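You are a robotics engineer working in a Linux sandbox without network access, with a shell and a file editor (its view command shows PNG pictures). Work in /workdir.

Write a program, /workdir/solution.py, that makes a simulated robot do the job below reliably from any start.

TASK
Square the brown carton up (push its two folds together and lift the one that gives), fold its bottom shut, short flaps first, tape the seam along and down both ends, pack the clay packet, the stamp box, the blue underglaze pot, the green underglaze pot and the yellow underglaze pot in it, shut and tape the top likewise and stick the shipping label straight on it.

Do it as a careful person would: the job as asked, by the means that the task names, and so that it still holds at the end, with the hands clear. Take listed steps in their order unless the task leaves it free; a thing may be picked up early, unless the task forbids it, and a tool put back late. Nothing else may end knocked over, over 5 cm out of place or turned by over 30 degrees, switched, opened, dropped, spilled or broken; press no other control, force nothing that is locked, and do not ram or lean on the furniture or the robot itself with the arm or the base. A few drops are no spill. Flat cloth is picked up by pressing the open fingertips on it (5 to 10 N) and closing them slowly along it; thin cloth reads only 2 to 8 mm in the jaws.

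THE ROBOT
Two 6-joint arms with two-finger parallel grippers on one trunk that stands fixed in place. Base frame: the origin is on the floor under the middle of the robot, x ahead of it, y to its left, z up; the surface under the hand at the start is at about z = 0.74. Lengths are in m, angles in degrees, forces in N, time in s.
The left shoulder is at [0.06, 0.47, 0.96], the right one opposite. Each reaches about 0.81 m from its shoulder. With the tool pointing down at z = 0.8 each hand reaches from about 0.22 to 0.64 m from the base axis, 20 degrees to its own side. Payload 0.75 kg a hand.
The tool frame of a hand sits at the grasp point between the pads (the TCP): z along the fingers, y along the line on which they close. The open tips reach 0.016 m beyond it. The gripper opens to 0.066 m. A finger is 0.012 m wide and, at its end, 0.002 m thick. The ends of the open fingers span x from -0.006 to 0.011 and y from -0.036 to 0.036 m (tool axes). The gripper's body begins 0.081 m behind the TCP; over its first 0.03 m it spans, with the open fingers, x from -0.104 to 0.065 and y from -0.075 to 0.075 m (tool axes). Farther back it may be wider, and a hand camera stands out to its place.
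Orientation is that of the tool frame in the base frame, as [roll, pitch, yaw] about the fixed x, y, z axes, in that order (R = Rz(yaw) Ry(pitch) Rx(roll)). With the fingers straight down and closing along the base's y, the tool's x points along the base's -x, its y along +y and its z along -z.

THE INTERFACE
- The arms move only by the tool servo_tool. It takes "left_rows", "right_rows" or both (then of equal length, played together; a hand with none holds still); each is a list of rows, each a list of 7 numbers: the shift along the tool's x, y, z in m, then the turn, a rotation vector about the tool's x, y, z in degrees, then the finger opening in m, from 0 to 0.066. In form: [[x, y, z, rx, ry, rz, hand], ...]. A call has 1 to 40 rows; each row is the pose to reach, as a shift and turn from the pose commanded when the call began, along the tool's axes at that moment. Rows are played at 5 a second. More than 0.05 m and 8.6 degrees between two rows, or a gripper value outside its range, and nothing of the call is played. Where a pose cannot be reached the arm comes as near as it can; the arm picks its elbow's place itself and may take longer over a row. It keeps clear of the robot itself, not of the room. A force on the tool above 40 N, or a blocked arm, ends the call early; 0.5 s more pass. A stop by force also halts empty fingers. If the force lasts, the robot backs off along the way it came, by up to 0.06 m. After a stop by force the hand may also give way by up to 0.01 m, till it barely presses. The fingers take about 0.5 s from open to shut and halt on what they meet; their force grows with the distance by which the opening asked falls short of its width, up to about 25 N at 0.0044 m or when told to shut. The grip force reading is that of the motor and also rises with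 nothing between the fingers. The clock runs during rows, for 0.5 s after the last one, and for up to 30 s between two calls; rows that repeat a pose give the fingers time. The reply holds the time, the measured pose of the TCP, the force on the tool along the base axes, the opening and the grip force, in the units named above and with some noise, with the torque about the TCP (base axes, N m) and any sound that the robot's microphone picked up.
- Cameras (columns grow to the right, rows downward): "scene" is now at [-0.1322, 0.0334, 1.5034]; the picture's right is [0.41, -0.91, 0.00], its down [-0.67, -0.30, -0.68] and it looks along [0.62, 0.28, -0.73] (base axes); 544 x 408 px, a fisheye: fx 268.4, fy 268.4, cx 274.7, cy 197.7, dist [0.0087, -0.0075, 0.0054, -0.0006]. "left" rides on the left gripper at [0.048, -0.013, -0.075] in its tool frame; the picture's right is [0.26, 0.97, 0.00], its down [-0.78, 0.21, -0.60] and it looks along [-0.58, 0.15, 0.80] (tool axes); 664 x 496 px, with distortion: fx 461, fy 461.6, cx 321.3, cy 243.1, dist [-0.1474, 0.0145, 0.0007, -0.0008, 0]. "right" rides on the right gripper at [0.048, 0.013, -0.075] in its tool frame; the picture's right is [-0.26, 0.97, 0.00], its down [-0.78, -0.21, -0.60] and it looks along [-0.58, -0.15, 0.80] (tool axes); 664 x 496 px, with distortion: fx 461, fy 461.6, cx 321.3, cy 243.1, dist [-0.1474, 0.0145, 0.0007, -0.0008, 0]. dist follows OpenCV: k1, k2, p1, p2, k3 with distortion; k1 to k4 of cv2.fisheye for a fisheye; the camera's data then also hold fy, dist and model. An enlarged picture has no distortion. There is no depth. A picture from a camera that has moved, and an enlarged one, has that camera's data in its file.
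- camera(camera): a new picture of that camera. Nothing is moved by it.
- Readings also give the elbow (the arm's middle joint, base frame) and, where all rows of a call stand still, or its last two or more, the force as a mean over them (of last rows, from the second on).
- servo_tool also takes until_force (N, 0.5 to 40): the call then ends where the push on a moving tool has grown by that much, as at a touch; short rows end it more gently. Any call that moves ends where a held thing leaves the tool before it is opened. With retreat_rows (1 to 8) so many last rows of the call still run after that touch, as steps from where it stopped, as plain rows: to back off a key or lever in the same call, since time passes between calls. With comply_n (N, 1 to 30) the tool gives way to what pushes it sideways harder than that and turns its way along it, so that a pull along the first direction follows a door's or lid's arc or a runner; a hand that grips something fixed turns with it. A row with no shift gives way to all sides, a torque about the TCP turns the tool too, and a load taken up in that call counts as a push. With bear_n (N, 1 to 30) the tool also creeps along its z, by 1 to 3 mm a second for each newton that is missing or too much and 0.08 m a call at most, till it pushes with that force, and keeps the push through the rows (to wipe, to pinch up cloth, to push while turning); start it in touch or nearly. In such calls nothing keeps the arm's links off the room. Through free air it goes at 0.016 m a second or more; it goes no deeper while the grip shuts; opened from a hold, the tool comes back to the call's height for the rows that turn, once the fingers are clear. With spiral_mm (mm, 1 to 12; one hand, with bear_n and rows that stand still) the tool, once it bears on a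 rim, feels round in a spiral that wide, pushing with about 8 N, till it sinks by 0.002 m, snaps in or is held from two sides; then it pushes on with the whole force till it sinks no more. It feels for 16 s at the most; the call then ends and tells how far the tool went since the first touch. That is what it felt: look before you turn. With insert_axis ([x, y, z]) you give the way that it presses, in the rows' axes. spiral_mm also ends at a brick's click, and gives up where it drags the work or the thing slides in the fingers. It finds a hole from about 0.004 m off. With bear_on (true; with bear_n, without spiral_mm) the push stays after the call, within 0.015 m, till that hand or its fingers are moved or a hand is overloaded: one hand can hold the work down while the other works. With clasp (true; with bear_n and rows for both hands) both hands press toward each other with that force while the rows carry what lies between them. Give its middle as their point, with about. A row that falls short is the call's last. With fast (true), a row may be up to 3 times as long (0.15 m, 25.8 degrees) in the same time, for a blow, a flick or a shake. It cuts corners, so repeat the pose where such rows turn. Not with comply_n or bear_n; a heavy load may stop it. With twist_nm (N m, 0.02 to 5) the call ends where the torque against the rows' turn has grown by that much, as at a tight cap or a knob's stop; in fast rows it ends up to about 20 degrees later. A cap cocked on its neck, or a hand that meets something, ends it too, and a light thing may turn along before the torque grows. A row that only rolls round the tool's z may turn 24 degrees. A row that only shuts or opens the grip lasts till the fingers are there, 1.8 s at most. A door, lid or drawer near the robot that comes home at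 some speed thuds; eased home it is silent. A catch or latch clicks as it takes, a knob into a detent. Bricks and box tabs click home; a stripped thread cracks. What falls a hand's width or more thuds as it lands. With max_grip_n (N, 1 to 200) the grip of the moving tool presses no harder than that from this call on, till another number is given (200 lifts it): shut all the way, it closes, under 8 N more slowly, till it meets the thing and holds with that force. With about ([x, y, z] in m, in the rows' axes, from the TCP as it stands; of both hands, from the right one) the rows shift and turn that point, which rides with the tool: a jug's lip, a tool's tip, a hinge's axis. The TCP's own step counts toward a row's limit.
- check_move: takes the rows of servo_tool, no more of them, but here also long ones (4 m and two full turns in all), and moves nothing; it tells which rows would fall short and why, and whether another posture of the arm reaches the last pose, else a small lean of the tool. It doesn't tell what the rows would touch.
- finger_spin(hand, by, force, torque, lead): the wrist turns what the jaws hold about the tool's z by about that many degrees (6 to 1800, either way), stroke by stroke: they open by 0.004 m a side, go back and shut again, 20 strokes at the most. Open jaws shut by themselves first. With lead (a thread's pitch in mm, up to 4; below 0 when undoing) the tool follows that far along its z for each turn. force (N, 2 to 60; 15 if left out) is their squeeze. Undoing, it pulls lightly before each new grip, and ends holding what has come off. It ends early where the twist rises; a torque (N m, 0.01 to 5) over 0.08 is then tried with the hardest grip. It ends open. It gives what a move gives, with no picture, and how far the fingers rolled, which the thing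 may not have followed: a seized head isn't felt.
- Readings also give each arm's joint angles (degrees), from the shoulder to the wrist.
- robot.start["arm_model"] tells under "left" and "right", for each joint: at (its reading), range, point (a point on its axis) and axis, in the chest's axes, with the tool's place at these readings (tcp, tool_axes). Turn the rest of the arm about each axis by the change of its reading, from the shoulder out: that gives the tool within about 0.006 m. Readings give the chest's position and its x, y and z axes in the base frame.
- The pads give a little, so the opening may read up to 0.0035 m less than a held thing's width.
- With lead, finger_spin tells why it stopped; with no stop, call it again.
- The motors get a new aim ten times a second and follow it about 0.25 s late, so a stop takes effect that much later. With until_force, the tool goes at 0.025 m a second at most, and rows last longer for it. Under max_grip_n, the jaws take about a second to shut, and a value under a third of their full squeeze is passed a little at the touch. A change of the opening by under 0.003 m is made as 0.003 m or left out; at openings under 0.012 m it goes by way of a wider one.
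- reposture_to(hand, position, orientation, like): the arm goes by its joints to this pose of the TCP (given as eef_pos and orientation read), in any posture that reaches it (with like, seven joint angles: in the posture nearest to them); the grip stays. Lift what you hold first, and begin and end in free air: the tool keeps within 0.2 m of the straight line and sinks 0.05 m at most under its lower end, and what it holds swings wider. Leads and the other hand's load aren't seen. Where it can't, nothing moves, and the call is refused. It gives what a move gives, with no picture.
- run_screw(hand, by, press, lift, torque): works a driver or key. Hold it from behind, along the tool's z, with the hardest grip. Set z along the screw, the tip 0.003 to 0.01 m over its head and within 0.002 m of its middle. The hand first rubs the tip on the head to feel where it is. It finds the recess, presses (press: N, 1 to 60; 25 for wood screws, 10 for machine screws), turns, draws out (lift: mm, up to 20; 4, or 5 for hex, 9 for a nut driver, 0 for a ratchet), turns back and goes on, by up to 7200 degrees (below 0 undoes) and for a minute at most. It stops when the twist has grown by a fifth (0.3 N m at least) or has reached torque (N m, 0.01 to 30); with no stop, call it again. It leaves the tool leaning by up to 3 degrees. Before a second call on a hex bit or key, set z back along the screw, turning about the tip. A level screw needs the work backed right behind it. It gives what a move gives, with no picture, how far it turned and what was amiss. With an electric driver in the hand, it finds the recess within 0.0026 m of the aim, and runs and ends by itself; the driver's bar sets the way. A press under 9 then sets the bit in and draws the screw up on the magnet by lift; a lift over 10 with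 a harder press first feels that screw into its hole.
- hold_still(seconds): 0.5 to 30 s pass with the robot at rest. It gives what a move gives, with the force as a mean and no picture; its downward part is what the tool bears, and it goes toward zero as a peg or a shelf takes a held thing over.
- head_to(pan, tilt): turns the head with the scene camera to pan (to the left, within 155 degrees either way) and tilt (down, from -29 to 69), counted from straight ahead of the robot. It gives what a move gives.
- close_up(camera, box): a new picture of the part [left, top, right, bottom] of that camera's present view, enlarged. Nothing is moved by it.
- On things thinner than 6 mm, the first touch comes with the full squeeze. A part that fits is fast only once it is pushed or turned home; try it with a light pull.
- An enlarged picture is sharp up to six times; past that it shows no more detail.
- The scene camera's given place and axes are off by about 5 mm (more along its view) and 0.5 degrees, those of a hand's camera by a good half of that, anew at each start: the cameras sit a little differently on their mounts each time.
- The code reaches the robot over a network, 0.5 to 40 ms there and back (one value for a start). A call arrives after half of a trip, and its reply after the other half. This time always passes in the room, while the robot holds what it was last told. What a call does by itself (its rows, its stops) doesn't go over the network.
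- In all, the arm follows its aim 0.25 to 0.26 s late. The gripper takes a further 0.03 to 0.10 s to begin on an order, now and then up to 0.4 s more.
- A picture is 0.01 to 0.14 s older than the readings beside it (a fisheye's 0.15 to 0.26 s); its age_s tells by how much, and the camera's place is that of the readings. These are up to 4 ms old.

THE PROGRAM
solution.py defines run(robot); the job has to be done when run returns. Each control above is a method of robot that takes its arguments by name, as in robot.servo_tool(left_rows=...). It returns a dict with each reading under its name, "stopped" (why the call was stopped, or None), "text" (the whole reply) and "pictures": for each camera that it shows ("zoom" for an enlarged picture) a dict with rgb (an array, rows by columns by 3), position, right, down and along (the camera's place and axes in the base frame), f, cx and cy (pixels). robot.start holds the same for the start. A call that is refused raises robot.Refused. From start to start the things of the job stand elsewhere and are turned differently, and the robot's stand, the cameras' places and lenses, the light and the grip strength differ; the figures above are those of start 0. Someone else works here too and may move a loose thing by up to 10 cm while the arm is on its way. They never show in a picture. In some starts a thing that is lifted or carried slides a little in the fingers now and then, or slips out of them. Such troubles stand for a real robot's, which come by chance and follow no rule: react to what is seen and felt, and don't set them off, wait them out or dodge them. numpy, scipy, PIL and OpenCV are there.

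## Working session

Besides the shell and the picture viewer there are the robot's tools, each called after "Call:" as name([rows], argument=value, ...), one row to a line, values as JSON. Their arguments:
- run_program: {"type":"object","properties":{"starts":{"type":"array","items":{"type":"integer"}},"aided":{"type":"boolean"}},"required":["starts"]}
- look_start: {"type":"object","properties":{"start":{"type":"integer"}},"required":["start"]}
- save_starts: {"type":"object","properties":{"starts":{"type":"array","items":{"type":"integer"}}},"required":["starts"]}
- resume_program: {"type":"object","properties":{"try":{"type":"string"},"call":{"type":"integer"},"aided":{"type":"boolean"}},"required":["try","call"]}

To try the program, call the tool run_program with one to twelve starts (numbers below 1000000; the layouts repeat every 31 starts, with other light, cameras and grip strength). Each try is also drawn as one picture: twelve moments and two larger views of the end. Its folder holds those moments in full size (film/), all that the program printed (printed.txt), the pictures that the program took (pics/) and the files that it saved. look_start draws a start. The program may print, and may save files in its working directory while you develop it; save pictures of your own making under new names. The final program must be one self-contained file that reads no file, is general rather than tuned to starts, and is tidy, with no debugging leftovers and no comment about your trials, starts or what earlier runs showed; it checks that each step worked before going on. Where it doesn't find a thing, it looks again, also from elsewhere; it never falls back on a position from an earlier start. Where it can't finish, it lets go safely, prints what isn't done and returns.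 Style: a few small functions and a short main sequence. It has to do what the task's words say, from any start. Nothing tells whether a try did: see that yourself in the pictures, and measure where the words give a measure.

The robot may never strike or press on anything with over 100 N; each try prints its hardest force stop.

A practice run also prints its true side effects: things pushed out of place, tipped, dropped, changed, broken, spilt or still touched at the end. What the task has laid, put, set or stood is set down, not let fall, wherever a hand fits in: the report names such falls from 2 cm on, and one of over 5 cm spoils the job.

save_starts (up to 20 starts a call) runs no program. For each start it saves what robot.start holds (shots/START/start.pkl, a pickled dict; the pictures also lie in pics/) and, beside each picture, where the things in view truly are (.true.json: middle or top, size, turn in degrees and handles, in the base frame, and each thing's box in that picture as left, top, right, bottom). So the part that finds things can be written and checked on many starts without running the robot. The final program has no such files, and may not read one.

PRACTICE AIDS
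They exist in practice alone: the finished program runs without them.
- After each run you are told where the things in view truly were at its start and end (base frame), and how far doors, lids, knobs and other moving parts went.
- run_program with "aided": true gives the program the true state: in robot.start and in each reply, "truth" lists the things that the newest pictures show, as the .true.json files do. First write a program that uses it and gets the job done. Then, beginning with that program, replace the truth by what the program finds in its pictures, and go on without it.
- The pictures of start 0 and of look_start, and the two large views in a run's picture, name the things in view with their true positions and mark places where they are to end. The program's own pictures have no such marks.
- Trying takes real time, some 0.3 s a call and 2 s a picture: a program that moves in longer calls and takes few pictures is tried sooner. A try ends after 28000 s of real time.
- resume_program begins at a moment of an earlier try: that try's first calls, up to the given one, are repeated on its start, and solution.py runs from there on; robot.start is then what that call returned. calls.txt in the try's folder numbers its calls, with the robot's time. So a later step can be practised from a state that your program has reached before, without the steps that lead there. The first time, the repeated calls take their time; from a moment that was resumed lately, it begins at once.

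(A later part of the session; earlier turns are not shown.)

```bash
cd /workdir && cat dev/p1_sight.py
```

```text
# ---------------------------------------------------------------- fitting shapes to pictures

# Points on a thing's edges, the edges' directions, the two faces that meet there, and points on its faces.
Shape = namedtuple('Shape', 'points tangents faces body')
# Where a thing stands, how it is turned, and how well its shape fits there (0 to 1).
Place = namedtuple('Place', 'p yaw score', defaults=(1,))


def line(a, b, count, face=Z, other=None):
    points = a + (b - a) * (np.arange(count)[:, None] + 0.5) / count
    return Shape(points, np.tile(unit(b - a), (count, 1)), np.tile([face, face if other is None else other], (count, 1, 1)), np.zeros((0, 3)))


def joined(*shapes):
    return Shape(*map(np.concatenate, zip(*shapes)))


def outline(corners, count):
    """A level polygon, seen from above."""
    shape = joined(*(line(a, b, count) for a, b in zip(corners, np.roll(corners, -1, axis=0))))
    middle = np.mean(corners, axis=0)
    return shape._replace(body=np.concatenate([middle + (shape.points[::2] - middle) * k for k in (0.5, 0.85)]))


def oblong(length, width, z, centre=ZERO):
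    return np.array([centre + (length * i / 2, width * j / 2, z) for i, j in ((1, 1), (-1, 1), (-1, -1), (1, -1))])


def disc(radius, centre):
    return outline(np.array([centre + heading(a) * radius for a in range(0, 360, 12)]), 1)


def walls(length, width, height, count):
    """The feet and the upright edges of a box on the table."""
    feet, out = oblong(length, width, TABLE), (Y, -X, -Y, X)
    shape = joined(*(line(feet[i], feet[(i + 1) % 4], count, out[i]) for i in range(4)),
                   *(line(feet[i], feet[i] + Z * height, count, out[i], out[i - 1]) for i in range(4)))
    return shape._replace(body=shape.points[:4 * count] * (0.8, 0.8, 1) + Z * height * 0.4)


def cuboid(length, width, height, count=6):
    return joined(outline(oblong(length, width, TABLE + height), count), walls(length, width, height, count // 2))


def hue_mask(picture, hues, saturations, values=(0.15, 2)):
    h, s, v = cv2.split(cv2.cvtColor(smooth(picture), cv2.COLOR_RGB2HSV))
    return (abs(wrap(h - np.mean(hues))) <= np.ptp(hues) / 2) & (s >= saturations[0]) & (s <= saturations[1]) & (v > values[0]) & (v < values[1])


def smooth(picture):
    return cv2.GaussianBlur(picture['rgb'].astype(np.float32) / 255, (0, 0), 0.8)


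def coloured(picture, colour):
    """The mask of one of the COLOURS. The green of the pot is told from the table's by how much purer it is."""
    mask = hue_mask(picture, *COLOURS[colour])
    if colour == 'green':
        purity = np.log(smooth(picture)[..., 1] + 0.05) - np.log(smooth(picture)[..., 0] + 0.05)
        table = coloured(picture, 'table')
        mask &= purity > 0.13 + (np.median(purity[table]) if table.mean() > 0.18 else 0.1)
    return mask


COLOURS = {'table': ((58, 175), (0.07, 0.45)), 'card': ((26, 44), (0.33, 0.75)), 'taped card': ((15, 46), (0.3, 1), (0.03, 2)),
           'orange': ((16, 38), (0.55, 1), (0.3, 2)),
           'red': ((-12, 13), (0.5, 1)), 'yellow': ((45, 66), (0.33, 1), (0.35, 2)), 'green': ((105, 170), (0.22, 1)),
           'blue': ((205, 250), (0.3, 1), (0.25, 2)), 'white': ((0, 360), (0, 0.09), (0.58, 2)), 'pale': ((0, 360), (0, 0.22), (0.6, 2))}


def sampled(picture, image, points):
    """The image's values at these points of space; zero outside it."""
    pixels = project(picture, points).astype(np.float32).reshape(-1, points.shape[-2], 2)
    parts = [cv2.remap(image, part, None, cv2.INTER_LINEAR) for part in np.array_split(pixels, len(pixels) // 30000 + 1)]
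    return np.concatenate(parts).reshape(points.shape[:-1] + image.shape[2:])


def placed(vectors, yaws):
    c, s = (f(yaws).reshape((-1,) + (1,) * (vectors.ndim - 1)) for f in (cos, sin))
    x, y, z = np.moveaxis(vectors, -1, 0)
    return np.stack([c * x - s * y, s * x + c * y, z + 0 * c], axis=-1)


def contrast(picture, image, points, tangents, gap):
    """How much the two sides of each edge differ (0 to 1); what is hidden or out of view counts as undecided."""
    across = np.cross(tangents, points - picture['position'])
    across *= gap / np.linalg.norm(across, axis=-1, keepdims=True)
    a, b = (sampled(picture, image, points + side) for side in (across, -across))
    step = np.linalg.norm(a - b, axis=-1)
    return np.where(np.minimum(a[..., 0], b[..., 0]) <= 0, 0.35, step / (step + 12))


def features(picture, colour, hide_robot=True):
    """Lightness (below zero on the robot), two axes of colour and the mask of the colour looked for."""
    mask = cv2.GaussianBlur(coloured(picture, colour).astype(np.float32), (0, 0), 0.8)
    lab = cv2.cvtColor(smooth(picture), cv2.COLOR_RGB2Lab)
    robot = ((lab[..., 0] < 36) & (np.linalg.norm(lab[..., 1:], axis=-1) < 4.5) & hide_robot & (colour != 'white')).astype(np.uint8)
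    robot = cv2.morphologyEx(robot, cv2.MORPH_OPEN, np.ones((4, 4)))
    if picture['position'][2] > 1.4:
        cv2.fillPoly(robot, [project(picture, outline(PLATE * (0.5, 1, 1) + X * PLATE[0, 0] / 2, 12).points).astype(np.int32)], 1)
    lab[cv2.dilate(robot, np.ones((5, 5))) > 0, 0] = -1000
    return np.dstack([lab * np.float32([0.6, 1, 1]), mask * 15])


def rate(picture, image, shape, poses, gap):
    shift = (poses * (1, 1, 0))[:, None]
    points, tangents, faces, body = (placed(part, poses[:, 2]) for part in shape)
    seen = np.einsum('knfi,kni->knf', faces, picture['position'] - points - shift).max(axis=-1) > 0
    edges = np.sum(contrast(picture, image, points + shift, tangents, gap) * seen, axis=1) / seen.sum(axis=1)
    return 0.75 * edges + 0.25 * sampled(picture, image, body + shift)[..., 3].mean(axis=1) / 15


def fit(picture, shape, colour, guesses, span, turn):
    """The Place at which the shape fits best, within span and turn of one of the guesses."""
    image, radius = features(picture, colour), np.linalg.norm(shape.points[:, :2], axis=1).max()
    gap = np.clip(radius / 12, 0.003, 0.008)
    step = vec(gap, gap, np.degrees(gap / radius) * (turn > 0)) * 1.3

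    def around(poses, counts):
        grid = np.stack(np.meshgrid(*(np.arange(-n, n + 1) for n in counts)), axis=-1).reshape(-1, 3)
        return (poses[:, None] + grid * step).reshape(-1, 3)

    poses = around(np.array([(*g.p[:2], g.yaw) for g in guesses]), np.round(vec(span, span, turn) / np.maximum(step, 1e-9)))
    pixel = norm(guesses[0].p - picture['position']) / picture['f']
    for keep in (30, 12, 5, 2, 1):
        scores = np.concatenate([rate(picture, image, shape, part, max(gap, 1.2 * pixel)) for part in np.array_split(poses, len(poses) // 1500 + 1)])
        best = poses[np.argsort(-scores)[:keep]]
        step, gap = step / 2, max(gap / 2, 0.001)
        poses = np.unique(around(best, (1, 1, int(turn > 0))).round(6), axis=0)
    return Place(level(best[0], TABLE), best[0, 2], scores.max())


def blobs(picture, colour, z, least, most=1):
    """Places on the level z of the patches of that colour and size (m2), the largest first."""
    _, _, stats, middles = cv2.connectedComponentsWithStats(coloured(picture, colour).astype(np.uint8))
    points = on_level(picture, middles, z)
    areas = stats[:, cv2.CC_STAT_AREA] * np.sum((points - picture['position']) ** 2, axis=1) / picture['f'] ** 2
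    return [Place(points[i], 0) for i in np.argsort(-areas) if i and least < areas[i] < most]


# ---------------------------------------------------------------- the head's camera

# The robot's own base plate, on which the camera's place and colour cast are checked.
PLATE = oblong(0.4184, 1.2008, 0.8364, vec(-0.03, 0, 0))


def calibration(picture):
    """The shift, the turn and the colour gains that make the plate in the picture look as it is."""
    points, tangents, _, _ = joined(*(line(PLATE[i], PLATE[(i + 1) % 4], n) for i, n in enumerate((25, 40, 25, 60))))
    image = cv2.cvtColor(smooth(picture), cv2.COLOR_RGB2Lab)
    out, offsets, arms = np.cross(tangents, Z), np.linspace(-0.025, 0.025, 101), points - picture['position']
    profiles = np.mean([sampled(picture, image, (points + tangents * along)[:, None] + out[:, None] * offsets[:, None])
                        for along in np.linspace(-0.012, 0.012, 9)], axis=0)
    profiles = cv2.GaussianBlur(profiles, (9, 1), 2)
    steps = np.linalg.norm(profiles[:, 4:] - profiles[:, :-4], axis=-1)
    peaks = (steps[:, 1:-1] > 1.3) & (steps[:, 1:-1] >= steps[:, 2:]) & (steps[:, 1:-1] >= steps[:, :-2])
    misses = offsets[3:-3][peaks.argmax(axis=1)]
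    normals = np.cross(tangents, arms)
    normals /= np.sum(normals * out, axis=1, keepdims=True)
    rows = np.hstack([normals * 0.005, np.cross(arms, normals) * np.radians(0.5)])
    good = (profiles[..., 0].min(axis=1) > 0) & peaks.any(axis=1)
    error = least_squares(lambda e: np.r_[(rows @ e + misses)[good] / 0.001, e * 0.7], np.zeros(6), loss='cauchy').x
    grey = np.median(sampled(picture, smooth(picture), outline(oblong(0.14, 0.5, 0.833, X * 0.1), 12).body[None])[0], axis=0)
    return error[:3] * 0.005, turned(error[3:] * 0.5), np.float32(grey.mean() / grey)


def corrected(picture, shift=ZERO, turn=np.eye(3), gains=1):
    glare = np.clip((picture['rgb'].astype(np.float32) - 215) / 40, 0, 1)
    rgb = np.minimum(picture['rgb'] * (gains + (np.maximum(gains, 1) - gains) * glare), 255)
    return dict(picture, rgb=rgb, position=picture['position'] + shift,
                **{axis: turn @ picture[axis] for axis in ('right', 'down', 'along')})


# ---------------------------------------------------------------- finding the things

LENGTH, WIDTH, HEIGHT, FLAP, BOARD = 0.22, 0.15, 0.104, 0.075, 0.0035
BOTTOM_UP, TOP_UP = TABLE + 0.187, TABLE + 0.111

# The lying carton: the middle of its lowest wall, the way from its left fold to its right one, and how far it is open.
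Tube = namedtuple('Tube', 'p yaw angle')
# The upright carton: the middle of its upper rim, and the ways of its long walls (to the left) and of its short walls (ahead).
# The flaps' angles count inward from upright: the far one, the right one, the near one and the left one.
Box = namedtuple('Box', 'top t s flaps', defaults=(np.zeros(4),))


def box_at(top, degrees, skew=0):
    return Box(top, heading(degrees), heading(degrees - 90 + skew))


FLAT = outline(oblong(0.376, 0.259, TABLE + 0.009), 14)
LABEL_LEVEL = TABLE + 0.075
LABEL = outline(oblong(0.114, 0.076, LABEL_LEVEL), 10)
# The gun's axes: x from where its handle is gripped to its nose, z up as it lies on its side.
HANDLE, HUB, ROLLER = vec(-0.047, 0, 0), vec(0.077, 0.026, 0), vec(0.183, -0.033, 0)
GUN = joined(disc(0.054, Z * 0.793)._replace(body=np.zeros((0, 3))), disc(0.0375, Z * 0.796), outline(oblong(0.13, 0.021, 0.784, HANDLE - HUB), 10))
HELD_GUN = joined(*(disc(radius, centre + Z * z)._replace(body=np.zeros((0, 3))) for radius, centre, z in ((0.054, HUB, 0.024), (0.012, ROLLER, 0.025))),
                  disc(0.0375, HUB + Z * 0.027), line(ROLLER + vec(0.012, 0, -0.024), ROLLER + vec(0.012, 0, 0.024), 12))

# The width is what the jaws take, at the height grasp.
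Kind = namedtuple('Kind', 'width length height grasp weight colour shape')
Good = namedtuple('Good', 'p yaw score kind')


def packet(width, length, height, weight, colour):
    return Kind(width, length, height, 0.031, weight, colour, cuboid(width, length, height))


def standing_pot(colour):
    return Kind(0.042, 0.042, 0.046, 0.038, 0.8, colour, disc(0.021, Z * (TABLE + 0.046)))


def lying_pot(colour):
    """Its sides at the height of its axis, and the rims of its ends."""
    ends = [Z * (TABLE + 0.021) + Y * y for y in (-0.023, 0.023)]
    rim = [(X * cos(a) + Z * sin(a)) * 0.021 for a in range(0, 361, 30)]
    shape = joined(*(line(ends[0] + rim[k], ends[1] + rim[k], 8) for k in (0, 6)),
                   *(line(end + a, end + b, 1, unit(a + b), Y * np.sign(end[1])) for end in ends for a, b in zip(rim, rim[1:])))
    return Kind(0.042, 0.046, 0.042, 0.03, 0.8, colour, shape._replace(body=np.array([end * (1, 0.88, 1) + point for end in ends for point in rim[1:6]])))


GOODS = {'stamp box': [packet(0.05, 0.075, 0.032, 0.6, 'orange')], 'clay packet': [packet(0.052, 0.085, 0.038, 3, 'pale')],
         **{colour + ' pot': [standing_pot(colour), lying_pot(colour)] for colour in ('yellow', 'blue', 'green')}}


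def from_above(picture, colour, xs, ys):
    """The mask of a colour on a grid of the table's level."""
    return sampled(picture, coloured(picture, colour).astype(np.float32), np.stack(np.broadcast_arrays(xs[:, None], ys, TABLE), axis=-1)) > 0.5


def find_table(picture):
    """The near edge and the left edge of the work table."""
    xs, ys = np.arange(0.2, 0.7, 0.004), np.arange(-0.5, 0.6, 0.004)
    green = from_above(picture, 'table', xs, ys)
    near = xs[np.argmax(green[:, ys < 0.22].mean(axis=1) > 0.2)]
    return near, ys[green[(xs > near) & (xs < near + 0.3)].mean(axis=0) > 0.3].max(initial=0)


def best_fit(picture, shape, colour, guesses, span, turn, least=0.45):
    place = fit(picture, shape, colour, guesses[:5], span, turn) if guesses else None
    return place if place and place.score > least else None


def find_flat(picture, near, left):
    xs, ys = np.arange(near, near + 0.42, 0.005), np.arange(-0.65, left, 0.005)
    i, j = np.nonzero(from_above(picture, 'card', xs, ys))
    guesses = [Place(vec(np.median(xs[i]), np.median(ys[j]), TABLE), -70)] if len(i) > 1000 else []
    return best_fit(picture, FLAT, 'card', guesses, 0.06, 90)


def find_label(picture):
    guesses = [g for g in blobs(picture, 'white', LABEL_LEVEL, 0.002, 0.012) if 0.4 < g.p[0] < 0.8 and -0.15 < g.p[1] < 0.4]
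    return best_fit(picture, LABEL, 'white', guesses, 0.03, 50, 0.55)


def paper(picture):
    """The picture with the label all white, print and all, and the rest dark."""
    pale = hue_mask(picture, (0, 360), (0, 0.2), (0.5, 2)) & ~hue_mask(picture, (80, 175), (0.09, 1))
    mask = (pale | coloured(picture, 'red')).astype(np.uint8)
    size = int(0.012 * picture['f'])
    mask = cv2.morphologyEx(mask, cv2.MORPH_CLOSE, cv2.getStructuringElement(cv2.MORPH_ELLIPSE, (size, size)))
    return dict(picture, rgb=np.dstack([mask * 200 + 50] * 3))


def find_held_label(picture, corner, yaw):
    """The near right corner of the label that hangs from the left hand."""
    at, droop = Z * corner[2], sloped(X, 36)
    shape = joined(line(at, at + Y * 0.03, 12), line(at, at + droop * 0.025, 6))
    shape = shape._replace(body=np.array([at + droop * a + Y * b for a, b in product((0.003, 0.012), (0.003, 0.012, 0.024))]))
    return best_fit(paper(picture), shape, 'white', [Place(corner, yaw)], 0.024, 20, 0.62)


def find_gun(picture):
    guesses = [g for g in blobs(picture, 'red', 0.796, 0.0015) if g.p[1] < -0.25]
    place = best_fit(picture, GUN, 'red', guesses, 0.015, 70)
    return place and place._replace(p=level(place.p - rot(Z, place.yaw) @ HUB, TABLE + 0.029))


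def is_round(kind):
    return kind.width == kind.length


def fit_good(picture, kinds, guesses, span, expected=None):
    """The one of these kinds that fits best; the expected one is turned much as the guess says."""
    found = []
    for kind in kinds:
        turn, least = (0, 0.55) if is_round(kind) else (10 if kind is expected else 90, 0.4)
        place = best_fit(picture, kind.shape, kind.colour, guesses, span, turn, least)
        found += [Good(*place, kind)] if place else []
    return max(found, key=lambda good: good.score, default=None)


def find_good(picture, kinds, allowed):
    """Where one of the goods is, among the points that are allowed."""
    orange, colour = kinds[0].colour == 'orange', kinds[0].colour.replace('pale', 'white')
    guesses = [g for g in blobs(picture, colour, TABLE + 0.03, 0.0002 if orange else 0.0003, 0.008) if allowed(g.p)]
    return fit_good(picture, kinds, guesses, 0.04 if orange else 0.02)


def carton_faces(foot, t, s, up, height, flaps):
    """A corner and two sides of each wall and each upper flap, for many cartons at once. A flap's angle counts inward."""
    corners = [foot + t * i * (LENGTH + BOARD) / 2 + s * j * (WIDTH + BOARD) / 2 for i, j in ((1, 1), (-1, 1), (-1, -1), (1, -1), (1, 1))]
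    faces = []
    for k, (a, b) in enumerate(zip(corners, corners[1:])):
        rise, angle = up * (height - 0.004 * (k % 2)), flaps[:, k:k + 1]
        inward = np.cross(b - a, up) / norm((b - a)[0])
        faces += [(a, b - a, rise), (a + rise + (up * np.maximum(sin(angle), 0) + inward * np.maximum(-sin(angle), 0) / 2) * BOARD, b - a, FLAP * (up * cos(angle) + inward * sin(angle)))]
    return np.array([np.broadcast_arrays(*face) for face in faces], np.float32).transpose(2, 0, 1, 3)


def standing(z, numbers):
    """The numbers are x, y, the seam's heading, the skew and the four flaps' angles."""
    box = box_at(numbers[:, :2] @ [X, Y] + Z * TABLE, numbers[:, 2:3], numbers[:, 3:4])
    return carton_faces(*box[:3], Z, z - TABLE, numbers[:, 4:])


def lying(numbers):
    """The numbers are those of a Tube."""
    yaw, angle = numbers[:, 2:3], numbers[:, 3:4]
    s, up = heading(yaw) * cos(angle) + Z * sin(angle), heading(yaw - 90)
    foot = numbers[:, :2] @ [X, Y] + Z * (TABLE + 0.006) + s * WIDTH / 2 - up * 0.131
    return carton_faces(foot, heading(yaw), s, up, BOTTOM_UP - TABLE, 0 * numbers)


def in_view(picture, faces, points):
    sides = np.concatenate([faces[:, :, 1:], np.cross(faces[:, :, 1:2], faces[:, :, 2:])], axis=2)
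    eye, seen = ((p - faces[:, :, :1]) @ np.linalg.inv(sides) for p in (np.float32(picture['position']), points[:, None]))
    share = eye[..., 2:] / (eye[..., 2:] - seen[..., 2:] + 1e-9)
    across, along, _ = np.moveaxis(abs(eye + (seen - eye) * share - 0.5), -1, 0)
    return ~np.any((share[..., 0] < 0.992) & (across < 0.51) & (along < 0.51), axis=1)


def edge_fit(picture, image, faces, gap):
    """How much better than chance the edges in view show in the picture. A hinge counts as far as its flap is bent."""
    steps = (np.arange(8) + 0.5) / 8
    marks = np.float32([(1, *pair) for step in steps for pair in ((step, 0), (step, 1), (0, step), (1, step))])
    points = (marks @ faces).reshape(len(faces), -1, 3)
    tangents = (np.tile(np.float32([Y, Y, Z, Z]), (len(steps), 1)) @ faces).reshape(points.shape)
    weights = np.tile([(1, 0, 0.5, 0.5), (1, 1, 0.5, 0.5)], (len(faces), 4, len(steps)))
    weights[:, 1::2, ::4] = np.linalg.norm(np.cross(faces[:, 1::2, 2], unit(faces[0, 0, 2])), axis=-1)[..., None] / FLAP
    weights = weights.reshape(len(faces), -1) * in_view(picture, faces, points)
    return np.mean((contrast(picture, image, points, tangents, gap) - 0.35) * weights, axis=1) * 2


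def outline_fit(picture, image, faces):
    """How much more card than other things the faces cover in the picture, as a share of the carton's size."""
    gain = cv2.resize((image[..., 3] / 7.5 - 1) * (image[..., 0] > 0), None, fx=0.25, fy=0.25, interpolation=cv2.INTER_AREA)
    corners = project(picture, np.array([(1, 0, 0), (1, 1, 0), (1, 1, 1), (1, 0, 1)]) @ faces)
    gains = []
    for quads in np.int32(corners.reshape(len(faces), -1, 4, 2) * 4 - 6):
        cover = np.zeros(gain.shape, np.uint8)
        for quad in quads:
            cv2.fillConvexPoly(cover, quad, 1, shift=4)
        gains.append(gain[cover > 0].sum())
    return np.array(gains) / (0.25 * 0.25 * picture['f'] / norm(faces[0, 0, 0] - picture['position'])) ** 2


def refined(score, guess, spread):
    """The numbers, about spread from the guess, at which score(many numbers, gap) is highest, as the gap across the edges narrows."""
    random, middle, scatter = np.random.default_rng(0), np.zeros(len(guess)), np.eye(len(guess)) * 4
    for gap in np.geomspace(0.009, 0.0018, 22):
        tries = random.multivariate_normal(middle, scatter, 240)
        best = tries[np.argsort(0.005 * np.log1p(tries ** 2).sum(axis=1) - score(guess + tries * spread, gap))[:24]]
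        scatter = 0.5 * scatter + 0.5 * (best - middle).T @ (best - middle) / len(best)
        middle = best.mean(axis=0)
    return guess + middle * spread


def fit_carton(picture, faces_of, guess, spread):
    """The numbers at which faces_of(numbers) is most like the picture, and how well its edges show there."""
    image = features(picture, 'taped card')

    def score(numbers, gap):
        faces = faces_of(numbers)
        return edge_fit(picture, image, faces, gap) + outline_fit(picture, image, faces) * gap * 50

    numbers = refined(score, guess, spread)
    return numbers, edge_fit(picture, image, faces_of(numbers[None]), 0.0018)[0]


def fit_held(picture, shape, colour, origin, axes, pivot, spread):
    """The origin and the axes of a thing in the hand, which may have slid and turned about pivot, and how well its shape fits."""
    image = features(picture, colour, False)

    def moved(numbers, points):
        return (points - pivot) @ (axes @ turned(numbers[:, 3:])).transpose(0, 2, 1) + origin + (pivot + numbers[:, None, :3]) @ axes.T

    def score(numbers, gap):
        points = moved(numbers, shape.points)
        edges = contrast(picture, image, points, moved(numbers, shape.points + shape.tangents) - points, gap * 0.7)
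        return 0.75 * edges.mean(axis=1) + 0.25 * sampled(picture, image, moved(numbers, shape.body))[..., 3].mean(axis=1) / 15

    best = refined(score, np.zeros(6), spread)[None]
    return moved(best, ZERO[None])[0, 0], axes @ turned(best[0, 3:]), score(best, 0.0018)[0]


def find_held_gun(picture, origin, axes, grip):
    """Its origin and its axes, if it hangs about as expected."""
    seen, turn, score = fit_held(picture, HELD_GUN, 'red', origin, axes, grip, vec(0.002, 0.002, 0.003, 2, 6, 1))
    log('   gun score', round(score, 2), mm(seen + turn @ ROLLER - origin - axes @ ROLLER))
    return (seen, turn) if score > 0.52 and norm(seen - origin + (turn - axes) @ ROLLER) < 0.05 else None


def patch_shift(picture, image, inner, outer):
    """The level shift at which the image is full at the inner points and empty at the outer ones, or None."""
    steps = np.arange(-0.05, 0.0505, 0.001)
    shifts = (steps[:, None, None] * X + steps[:, None] * Y).reshape(-1, 1, 3)
    full, empty = (sampled(picture, image, shifts + np.reshape(points, (-1, 3))).mean(axis=1) for points in (inner, outer))
    scores = full - empty - np.linalg.norm(shifts[:, 0], axis=1) * 2
    log('   patch score', round(scores.max(), 2))
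    return shifts[scores.argmax(), 0] if scores.max() > 0.35 else None


SPOKES = np.array([heading(a) for a in range(0, 360, 20)])


def roller_shift(picture, guess, axes):
    """How far the gun's roller is from the guess, going by its black end."""
    dark, spokes = np.clip((0.337 - smooth(picture).max(axis=-1)) * 6, 0, 1), SPOKES @ axes.T
    end = guess + np.outer(np.where(spokes @ (guess - picture['position']) > 0, 0.028, 0.024), axes @ Z)
    return patch_shift(picture, dark, [end + spokes * 0.005, end + spokes * 0.01], end + spokes * 0.015)


def hub_shift(picture, guess, axes):
    """The same, going by the hub, which is redder than the tape round it."""
    hue, saturation, _ = cv2.split(cv2.cvtColor(smooth(picture), cv2.COLOR_RGB2HSV))
    red = np.clip((29 - abs(wrap(hue))) / 9, 0, 1) * (saturation > 0.4)
    hub, spokes = guess + axes @ (HUB - ROLLER + Z * 0.027), SPOKES @ axes.T
    return patch_shift(picture, red, [hub + spokes * 0.018, hub + spokes * 0.032], hub + spokes * 0.046)


def tape_shows(picture, box):
    """Whether the seam and its line down the near wall differ in colour from the card beside them."""
    lab = cv2.cvtColor(smooth(picture), cv2.COLOR_RGB2Lab)

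    def differences(points):
        on, beside = (sampled(picture, lab, points[:, None] + np.outer(offsets, box.s)).mean(axis=1) for offsets in ((-0.012, 0, 0.012), (-0.045, 0.045)))
        return np.linalg.norm(on - beside, axis=1)

    seam = differences(box.top + np.outer(np.linspace(-0.09, 0.09, 10), box.t))
    wall = differences(box.top + box.t * (LENGTH / 2 + BOARD) - np.outer((0.012, 0.02, 0.028, 0.036), Z))
    log('   shows', ii(seam), ii(wall))
    return np.mean(seam > 6) > 0.75 and wall.min() > 8


def find_tube(picture, guess, spread):
    for least in (spread, vec(0.025, 0.025, 10, 20), vec(0.04, 0.08, 10, 25)):
        numbers, score = fit_carton(picture, lying, vec(*guess.p[:2], *guess[1:]), np.maximum(spread, least))
        if score > 0.045:
            return Tube(level(numbers, TABLE), *numbers[2:])


def find_box(picture, guess):
    """The carton as it is expected; where that fits badly, with its flaps at other angles or farther off."""
    z, best, highest = guess.top[2], None, 0.04
    for spread in (vec(0.012, 0.012, 5, 5, *[8] * 4), vec(0.012, 0.012, 5, 5, *[30] * 4), vec(0.04, 0.04, 14, 8, *[15] * 4)):
        numbers, score = fit_carton(picture, partial(standing, z), vec(*guess.top[:2], azimuth(guess.t), 0, *guess.flaps), spread)
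        log('   score', round(score, 3), ii(numbers[4:]))
        if score > highest:
            best, highest = box_at(level(numbers, z), *numbers[2:4])._replace(flaps=numbers[4:]), score + 0.003
        if highest > 0.075:
            break
    return best


# A thing on the table that hands and carton are to stay clear of; its length lies along yaw.
Block = namedtuple('Block', 'p yaw length width height')


def clearance(points, blocks):
    """The least distance of the points from the blocks; below zero inside."""
    least = 1
    for block in blocks:
        q = abs((np.reshape(points, (-1, 3)) - level(block.p, TABLE)) @ rot(Z, block.yaw)) - (block.length / 2, block.width / 2, block.height)
        least = min(least, np.min(np.linalg.norm(np.maximum(q, 0), axis=1) + np.minimum(q.max(axis=1), 0)))
    return least


class Bench:
    """What has been seen of the table and the things on it."""

    def __init__(self, bot):
        self.bot, self.goods, self.tube, self.box = bot, {}, None, None
        bot.rest(*bot.arms)
        bot.look()
        self.near, self.left = find_table(bot.scene)
        self.see_label()
        self.gun_home = self.see_gun()
        self.see_flat()
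        picture = bot.zoom(vec(self.near + 0.2, self.left - 0.22, TABLE), 0.34)
        for name in GOODS:
            self.goods[name] = self.seek(picture, name) or self.see_good(name)

    def see_label(self):
        self.label = self.bot.find('label', find_label, vec(self.near + 0.33, self.left - 0.18, LABEL_LEVEL), 0.22, [self.bot.left])
        return self.label

    def see_gun(self):
        self.gun = self.bot.find('tape gun', find_gun, vec(self.near + 0.23, self.left - 0.84, TABLE), 0.3, [self.bot.right])
        return self.gun

    def see_flat(self):
        self.flat = self.bot.find('carton', lambda picture: find_flat(picture, self.near, self.left),
                                  vec(self.near + 0.19, self.left - 0.5, TABLE), 0.38, self.bot.arms)
        return self.flat

    def see_tube(self, spread):
        self.bot.rest(*self.bot.arms)
        self.tube = self.bot.find('carton', lambda picture: find_tube(picture, self.tube, spread), self.tube.p + heading(self.tube.yaw) * 0.05, 0.28)
        return self.tube

    def see_box(self, long, short, free=None):
        """Look at the upright carton, whose flaps should stand at these angles; the free arms (else both) make way."""
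        self.bot.rest(*(self.bot.arms if free is None else free))
        far, near = np.broadcast_to(long, 2)
        guess = self.box._replace(flaps=(far, short, near, short))
        self.box = self.bot.find('carton', lambda picture: find_box(picture, guess), guess.top - Z * 0.05, 0.24)
        return self.box

    def see_carton(self):
        if self.box:
            self.see_box(self.box.flaps[::2], self.box.flaps[1::2].mean())
        elif self.tube:
            self.see_tube(vec(0.02, 0.02, 8, 30))

    def station(self, z):
        """Where the carton is shut and taped."""
        return box_at(vec(max(0.39, self.near + 0.09), -0.09, z), 138)

    def packing_place(self):
        x = max(0.36, self.near + 0.08)
        return box_at(vec(x, 0.06 + (x - 0.36) / 2, TOP_UP), 90)

    def seek(self, picture, name):
        last = self.goods.get(name)

        def allowed(p):
            on_table = 0.2 < p[0] < self.near + 0.43 and -0.35 < p[1] < self.left
            return (on_table or (last and norm((p - last.p)[:2]) < 0.14)) and clearance(level(p, TABLE), self.blocks(name)[1:]) > 0.005 and norm(p - level(self.feeder().p, p[2])) > 0.055
        return find_good(picture, GOODS[name] if last else GOODS[name][:1], allowed)

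    def see_good(self, name, free=()):
        last = self.goods.get(name)
        point, radius = (last.p, 0.2) if last else (vec(self.near + 0.2, self.left - 0.3, TABLE), 0.4)
        self.goods[name] = self.bot.find(name, lambda picture: self.seek(picture, name), point, radius, free)
        return self.goods[name]

    def feeder(self):
        return Block(self.label.p + heading(self.label.yaw) * 0.014, self.label.yaw, 0.145, 0.12, 0.078)

    def blocks(self, but=None):
        """The feeder, the part of the next table that is in use, and the goods."""
        in_use = [Block(vec(self.near + x + 0.3, self.left + y + 0.3, 0), 0, 0.6, 0.6, height) for x, y, height in ((0.13, 0.245, 0.1), (0.195, 0.16, 0.08))]
        return [self.feeder(), *in_use] + [Block(good.p, good.yaw, *good.kind[:3]) for name, good in self.goods.items() if name != but]
```

```bash
cd /workdir && cat dev/p2_flat.py dev/p2_moves.py
```

```text
# ---------------------------------------------------------------- the lying carton

def together(steps):
    return {arm: [step[arm] for step in steps] for arm in steps[0]}


def on_flat(flat, spot):
    return level(flat.p + rot(Z, flat.yaw) @ spot, FLAT.points[0, 2])


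def slide_flat(bot, flat, goal, spots):
    """Press the fingertips on {arm: spot of the carton} and slide it to goal."""
    shift, turn = goal.p - flat.p, goal.yaw - flat.yaw

    def way(arm, share, force, rise):
        at, midway = (on_flat(Place(flat.p + (shift + np.clip(shift / 2, -0.008, 0.008)) * k, flat.yaw + turn * k), spots[arm]) for k in (share, 0.5))
        R = rot(Z, turn * (share - 0.5)) @ frame(-Z, x=level(arm.shoulder - midway))
        return arm.touch(at + Z * rise, R, 0.04 / len(spots), -Z * force)

    def ways(share, force, rise=0.0):
        return {arm: way(arm, share, force, rise) for arm in spots}

    bot.swing(ways(0, 0, 0.14))
    bot.fly(ways(0, 0, 0.025))
    bot.move(together([ways(share, 8) for share in np.linspace(0, 1, 9)]), 0.07)
    bot.fly(together([ways(1, 0), ways(1, 0, 0.14)]))


def pressing_spots(bench, goal):
    """A spot at each end of the flat carton; where that is too far, its middle for the right hand."""
    def effort(arm, spot):
        points = [on_flat(at, spot) for at in (bench.flat, goal)]
        return max(norm((p - arm.shoulder)[:2]) + (p[0] < bench.near + 0.02) for p in points)

    spots = {arm: min((vec(-x * arm.sign, y, 0) for x, y in product((0.14, 0.1), (-0.08, 0, 0.08))), key=partial(effort, arm))
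             for arm in bench.bot.arms}
    return spots if max(effort(*choice) for choice in spots.items()) < 0.67 else {bench.bot.right: ZERO}


def bring_flat_in(bot, bench):
    """Slide the flat carton to where both hands reach its folds, clear of the feeder and the tape gun."""
    x = max(bench.near + 0.035, np.clip(bench.label.p[0] - 0.225, 0.33, max(0.38, bench.near + 0.07)))
    hub, handle = (bench.gun.p + rot(Z, bench.gun.yaw) @ part for part in (HUB, HANDLE))
    goal = Place(vec(x, max(-0.13, hub[1] + 0.34, handle[1] + 0.29), TABLE), -90)
    for _ in range(5):
        bot.rest(*bot.arms)
        flat = bench.see_flat()
        log(bot.n, 'flat', mm(flat.p - goal.p), round(flat.yaw))
        if abs(flat.p - goal.p)[0] < 0.01 and abs(flat.p - goal.p)[1] < 0.025 and abs(flat.yaw - goal.yaw) < 7:
            return
        slide_flat(bot, flat, goal, pressing_spots(bench, goal))
    raise Failure('the flat carton cannot be slid into place')


class Folds:
    """The poses of both hands on the lying carton: the left one stops the left fold, the right one takes the right fold round."""

    def __init__(self, bot, tube):
        self.left, self.right, self.u = bot.left, bot.right, heading(tube.yaw)
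        self.stop, self.foot = tube.p - self.u * 0.113 + Z * 0.002, tube.p + self.u * LENGTH / 2 + Z * BOARD

    def wall(self, angle, radius=WIDTH):
        return (self.u * cos(angle) + Z * sin(angle)) * radius

    def side_by_side(self, angle, push):
        R = frame(sloped(-self.u, 54), x=-Z)
        return at_tip(self.foot + self.wall(angle) + R @ X * 0.006, R, 0.05, push)

    def astride(self, angle, push):
        """The fold in the jaws, which open as it does."""
        slope, opening = np.interp(angle, (84, 100, 135), (42, 56, 68)), np.interp(angle, (42, 60, 88, 100), (0.03, 0.04, 0.056, OPEN))
        R, steep = frame(sloped(-self.u, slope), x=np.cross(self.u, Z)), max(angle, slope)
        depth = opening * cos(slope) / sin(steep) - BOARD / np.tan(np.radians(steep / 2))
        tip = self.foot + self.wall(angle) - self.wall(steep, depth) + self.wall(steep - 90, BOARD)
        return at_tip(tip, R, opening, push, across=-opening / 2 * np.sign(R[2, 1]))

    def ways(self, hold, angle, force=0, down=0, out=0, up=0):
        along = unit(self.u * LENGTH + self.wall(angle))
        R = frame(sloped(self.u, np.interp(angle, (11, 43, 85), (65, 58, 43))), x=np.cross(self.u, Z))
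        ways = {self.left: at_tip(self.stop, R, 0, self.u * force - Z * min(3, max(down, force / 6))), self.right: hold(angle, -along * force - Z * down)}
        return {arm: way._replace(p=way.p - self.u * out * arm.sign + Z * up) for arm, way in ways.items()}

    def felt(self, direction):
        """Take over from the hands where the flat carton's folds are in that direction."""
        missed = [direction * ((arm.p - way.p) @ direction) for arm, way in self.ways(self.side_by_side, 2).items()]
        self.stop, self.foot = self.stop + missed[0], self.foot + missed[1]


def lift_fold(bot, folds):
    """Push the folds together, with the fingertips on the table, and lift the right one."""
    ways = partial(folds.ways, folds.side_by_side)
    bot.swing(ways(2, out=0.03, up=0.12))
    bot.fly(ways(2, out=0.025, up=0.025), 0.1)
    bot.move(ways(2, 0, 3, out=0.025, up=-0.002), 0.04)
    folds.felt(Z)
    bot.move(ways(2, 7, 2), 0.04)
    folds.felt(folds.u)
    bot.move(ways(2, 18, 2), 0.04)
    bot.move(together([ways(*pose) for pose in ((7, 18), (13, 16), (25, 11), (45, 7), (62, 5), (82, 4))]), 0.05)
    bot.call('hold_still', seconds=2)
    bot.fly(together([ways(60, out=0.04, up=0.01), ways(60, out=0.07, up=0.13)]), 0.1)


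def push_past_square(bot, folds, tube):
    """The right hand goes on till the carton is seen to lean over; only then may the left one leave it."""
    for _ in range(4):
        bot.move(folds.ways(folds.astride, 96, 4, 7), 0.05)
        seen = find_tube(bot.zoom(tube.p + folds.u * 0.02, 0.26), tube._replace(angle=94), vec(0.005, 0.008, 2, 5))
        log('   over', seen and (mm(seen.p - tube.p), ii(seen[1:]))); bot.angles()
        if not seen or seen.angle > 91:
            return
        folds.foot = folds.foot - folds.u * 0.0026 * min(97 - seen.angle, 12)
    raise Blocked('the carton does not fold over')


def overfold(bot, tube):
    """Take the lifted fold and press the carton over as far as it goes, so that it springs back to square."""
    (left, right), folds, start = bot.arms, Folds(bot, tube), tube.angle
    ways = partial(folds.ways, folds.astride)

    def wide(pose):
        return {left: pose[left], right: pose[right]._replace(grip=OPEN)}

    bot.swing(wide(ways(start, out=0.04, up=0.13)))
    bot.fly(wide(ways(start, out=0.035, up=0.02)), 0.1)
    bot.move(together([{left: ways(start, out=0.015)[left], right: wide(ways(start))[right]}] + [ways(start, force) for force in (0, 1, 2, 3)]), 0.04)
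    bot.move(together([ways(angle, 4, 2 * (angle > 84)) for angle in (*np.linspace(start, 60, 4), 70, 80, 88)]), 0.05)
    push_past_square(bot, folds, tube)
    bot.move({left: ways(96, out=0.05)[left], right: folds.astride(99, -folds.u * 2 - Z * 9)}, 0.08)
    bot.move({left: ways(96, out=0.15, up=0.1)[left], right: [folds.astride(angle, -folds.u * 2 - Z * down) for angle, down in ((101, 8), (110, 5), (122, 3), (135, 3))]}, 0.08)
    bot.move({right: Way(push=-Z * 14)})
    bot.call('hold_still', seconds=5)
    bot.move({right: [folds.astride(angle, -Z * down) for angle, down in ((133, 3), (120, 2), (108, 2), (98, 1))]
              + [wide(ways(98, out=0.02 + gap, up=gap))[right] for gap in (0.015, 0.08)]}, 0.07)


def open_carton(bot, bench):
    """Lift the fold, and fold the carton over till it stays square by itself."""
    for _ in range(8):
        if not bench.tube or bench.tube.angle < 18:
            bring_flat_in(bot, bench)
            bench.tube = Tube(bench.flat.p - heading(bench.flat.yaw) * (WIDTH / 2 + 0.01), bench.flat.yaw, 33)
            lift_fold(bot, Folds(bot, bench.tube))
            bench.see_tube(vec(0.003, 0.008, 2, 1.5))
        else:
            overfold(bot, bench.tube)
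            bench.tube = bench.tube._replace(p=bench.tube.p + heading(bench.tube.yaw) * 0.01, angle=91)
            if bench.see_tube(vec(0.005, 0.008, 2, 3)).angle > 82:
                return
    raise Failure('the carton does not open')


def stand_up(bot, bench):
    """Pinch the upper bottom flap, draw the carton nearer and tip it over its far end, so that it stands bottom up."""
    right, tube, depth = bot.right, bench.tube, WIDTH + 0.005
    ahead, across = heading(tube.yaw + 90), heading(tube.yaw)

    def way(edge, tilt, slope, grip=0, out=ZERO):
        hinge = edge - sloped(ahead, tilt) * 0.187 + sloped(ahead, tilt - 90) * depth
        return Way(hinge - sloped(ahead, slope) * 0.05 + out, frame(sloped(ahead, slope), x=across), grip)

    start = tube.p + ahead * 0.131 + across * WIDTH * cos(tube.angle)
    end = start - ahead * (start[0] + depth / 2 - bench.station(0).top[0] - 0.01)
    before = way(start, 0, 25, OPEN, -sloped(ahead, 25) * 0.06 - Z * 0.035)
    bot.swing({right: before._replace(p=before.p + Z * 0.1)})
    bot.fly({right: before}, 0.1)
    bot.move({right: [way(start, 0, 25, grip, -Z * down) for grip, down in ((OPEN, 0.018), (0.04, 0.01), (0.02, 0), (0, 0), (0, 0), (0, 0), (0, 0))]}, 0.05)
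    clear_of_plate = start - ahead * max(0, start[0] - PLATE[0, 0] - 0.26)
    bot.move({right: [way(start, 15, 40), way(clear_of_plate, 28, 52), way(end, 30, 53)]})
    bot.angles()
    bot.move({right: [way(end, tilt, slope, 0, -Z * down) for tilt, slope, down in
                      ((37, 55, 0.007), (45, 57, 0.009), (60, 59, 0.009), (75, 60, 0.006), (90, 60, 0))]})
    bot.move({right: [Way(grip=0.04), Way()]})
    bot.fly({right: right.touch(right.goal.p - right.goal.R @ Z * 0.07, right.goal.R)})
    bench.box = box_at(level(end + ahead * depth / 2, BOTTOM_UP), tube.yaw + 180)


# ---------------------------------------------------------------- moving the upright carton

# The clasp: its turn from the seam, and how far the fingertips are from the carton's middle and below its top.
SLANT, CLASP_REACH, CLASP_DEPTH = 34.7, 0.107, 0.066


def along_short_flaps(bot, box, angle, radius, opening, lift=0):
    """Each hand along a short flap that leans outward by angle, the flap between its jaws."""
    ways = {}
    for arm in bot.arms:
        along = Z * cos(angle) + np.cross(Z, box.s) * arm.sign * sin(angle)
        R = frame(-along, x=-box.s)
        ways[arm] = arm.touch(box.top - Z * 0.004 + box.t * arm.sign * LENGTH / 2 + along * radius + R @ Z * TIP, R, opening, Z * lift)
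    return ways


def only(arms, ways):
    return {arm: ways[arm] for arm in arms}


def pinch_short_flaps(bot, arms, box, angle):
    bot.swing(only(arms, along_short_flaps(bot, box, angle, 0.14, OPEN)))
    bot.fly(only(arms, along_short_flaps(bot, box, angle, 0.055, OPEN)), 0.1)
    bot.move({arm: [Way(grip=grip) for grip in (0.045, 0.03, 0.02, 0.012, 0, 0, 0)] for arm in arms})


def bend_short_flaps(bot, box, start, end):
    bot.move(together([along_short_flaps(bot, box, angle, 0.055, 0) for angle in np.linspace(start, end, 6)]), 0.06)


def carry(bot, box, goal, angle, lift=0.5):
    """Move the carton, and shear it, by its pinched short flaps."""
    turns = [wrap(azimuth(b) - azimuth(a)) for a, b in zip(box[1:3], goal[1:3])]
    path = [Box(box.top + (goal.top - box.top) * k + Z * 0.003, rot(Z, turns[0] * k) @ box.t, rot(Z, turns[1] * k) @ box.s) for k in np.linspace(0, 1, 7)]
    bot.move(together([along_short_flaps(bot, at, angle, 0.055, 0, lift) for at in path] + [along_short_flaps(bot, goal, angle, 0.055, 0)]), 0.06)


def let_go_of_short_flaps(bot, arms, box, angle):
    bot.move(only(arms, together([along_short_flaps(bot, box, angle, radius, opening)
                                  for radius, opening in ((0.055, 0.02), (0.055, 0.04), (0.055, 0.06), (0.14, 0.06))])), 0.1)


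def skew(box):
    """By how much the short walls are turned from square."""
    return wrap(azimuth(box.s) - azimuth(box.t) + 90)


def near_to(box, goal, slack=1):
    return max(norm(box.top - goal.top) / 0.02, abs(wrap(azimuth(box.t) - azimuth(goal.t))) / 4, abs(skew(box)) / 6.5) < slack


def bring_to(bot, bench, goal, long, short=0):
    """Stand the open carton at goal."""
    for _ in range(4):
        if near_to(bench.see_box(long, short), goal):
            return
        pinch_short_flaps(bot, bot.arms, bench.box, -short)
        carry(bot, bench.box, goal, -short, 0.5 if bench.goods else 2)
        let_go_of_short_flaps(bot, bot.arms, goal, -short)
        bench.box = goal._replace(flaps=bench.box.flaps)
    raise Failure('the carton cannot be moved into place')


def clasp(bot, centre, direction, roll, force=0, gap=0.0, tilt=6):
    """The open jaws astride two opposite corners; at roll 0 the cameras are up, at -180 down."""
    ways, facing = {}, heading(min(direction, 105))
    for arm in bot.arms:
        out, back = heading(direction) * arm.sign, facing * arm.sign
        R = rot(np.cross(back, Z), tilt) @ rot(facing, roll) @ frame(-back, x=Z)
        ways[arm] = at_tip(centre + out * CLASP_REACH + back * gap, R, OPEN, -out * force, across=-0.01)
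    return ways


def take_by_corners(bot, bench, force):
    for aside in (0, 4, -4, 7):
        box = bench.see_box(bench.box.flaps[::2], 90)
        centre, direction = box.top - Z * CLASP_DEPTH, azimuth(box.t) - SLANT + aside
        bot.swing(clasp(bot, centre + Z * 0.09, direction, 12, 0, 0.075))
        bot.fly(clasp(bot, centre + Z * 0.035, direction, 12, 0, 0.045))
        bot.move(together([clasp(bot, centre, direction, 12, 0, 0.015), clasp(bot, centre, direction, 12, force)]), 0.04)
        log('   clasp', round(norm(bot.left.tip() - bot.right.tip()) - 2 * CLASP_REACH, 3), *bot.arms); bot.angles()
        if norm(bot.left.tip() - bot.right.tip()) < 2 * CLASP_REACH + 0.018:
            return centre, direction
        unclasp(bot, centre, direction, 12)
    raise Failure('the carton cannot be clasped')


def unclasp(bot, centre, direction, roll):
    bot.fly(together([clasp(bot, centre + Z * up, direction, roll, 0, gap, tilt) for up, gap, tilt in ((0, 0, 6), (0.005, 0.02, 6), (0.035, 0.05, 8), (0.12, 0.075, 30))]), 0.1)


def slide_to(bot, bench, goal):
    """Put the half-shut carton back by its corners if it has strayed from goal."""
    for _ in range(3):
        if near_to(bench.box, goal, 2):
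            return
        start, first = take_by_corners(bot, bench, 3)
        end, last = goal.top - Z * CLASP_DEPTH, azimuth(goal.t) - SLANT
        bot.move(together([clasp(bot, start + (end - start) * k, first + (last - first) * k, 12, 3) for k in np.linspace(0, 1, 5)]), 0.05)
        unclasp(bot, end, last, 12)
        bench.box = goal._replace(flaps=bench.box.flaps)
        bench.see_box(bench.box.flaps[::2], 92)
    raise Failure('the carton cannot be slid into place')


def turn_over(bot, bench):
    """Clasp the carton by two corners, lift it, roll it over and set it on its bottom."""
    centre, direction = take_by_corners(bot, bench, 8)
    air = vec(max(0.35, bench.near + 0.04), -0.04, 0.99)
    end = level(air, TABLE + CLASP_DEPTH + 0.008)
    bot.move(together([clasp(bot, *pose, 15) for pose in ((centre, direction, 12), (centre + Z * 0.04, direction, 12), (air, 100, 12), (air, 100, -78), (air, 100, -168), (end + Z * 0.03, 100, -168))]))
    log('   turned', *bot.arms); bot.angles()
    bot.move(clasp(bot, end, 100, -168, 15), 0.04)
    log('   set', *bot.arms); bot.angles()
    unclasp(bot, end, 100, -168)
    bench.box = box_at(level(air, TOP_UP), 70)
```

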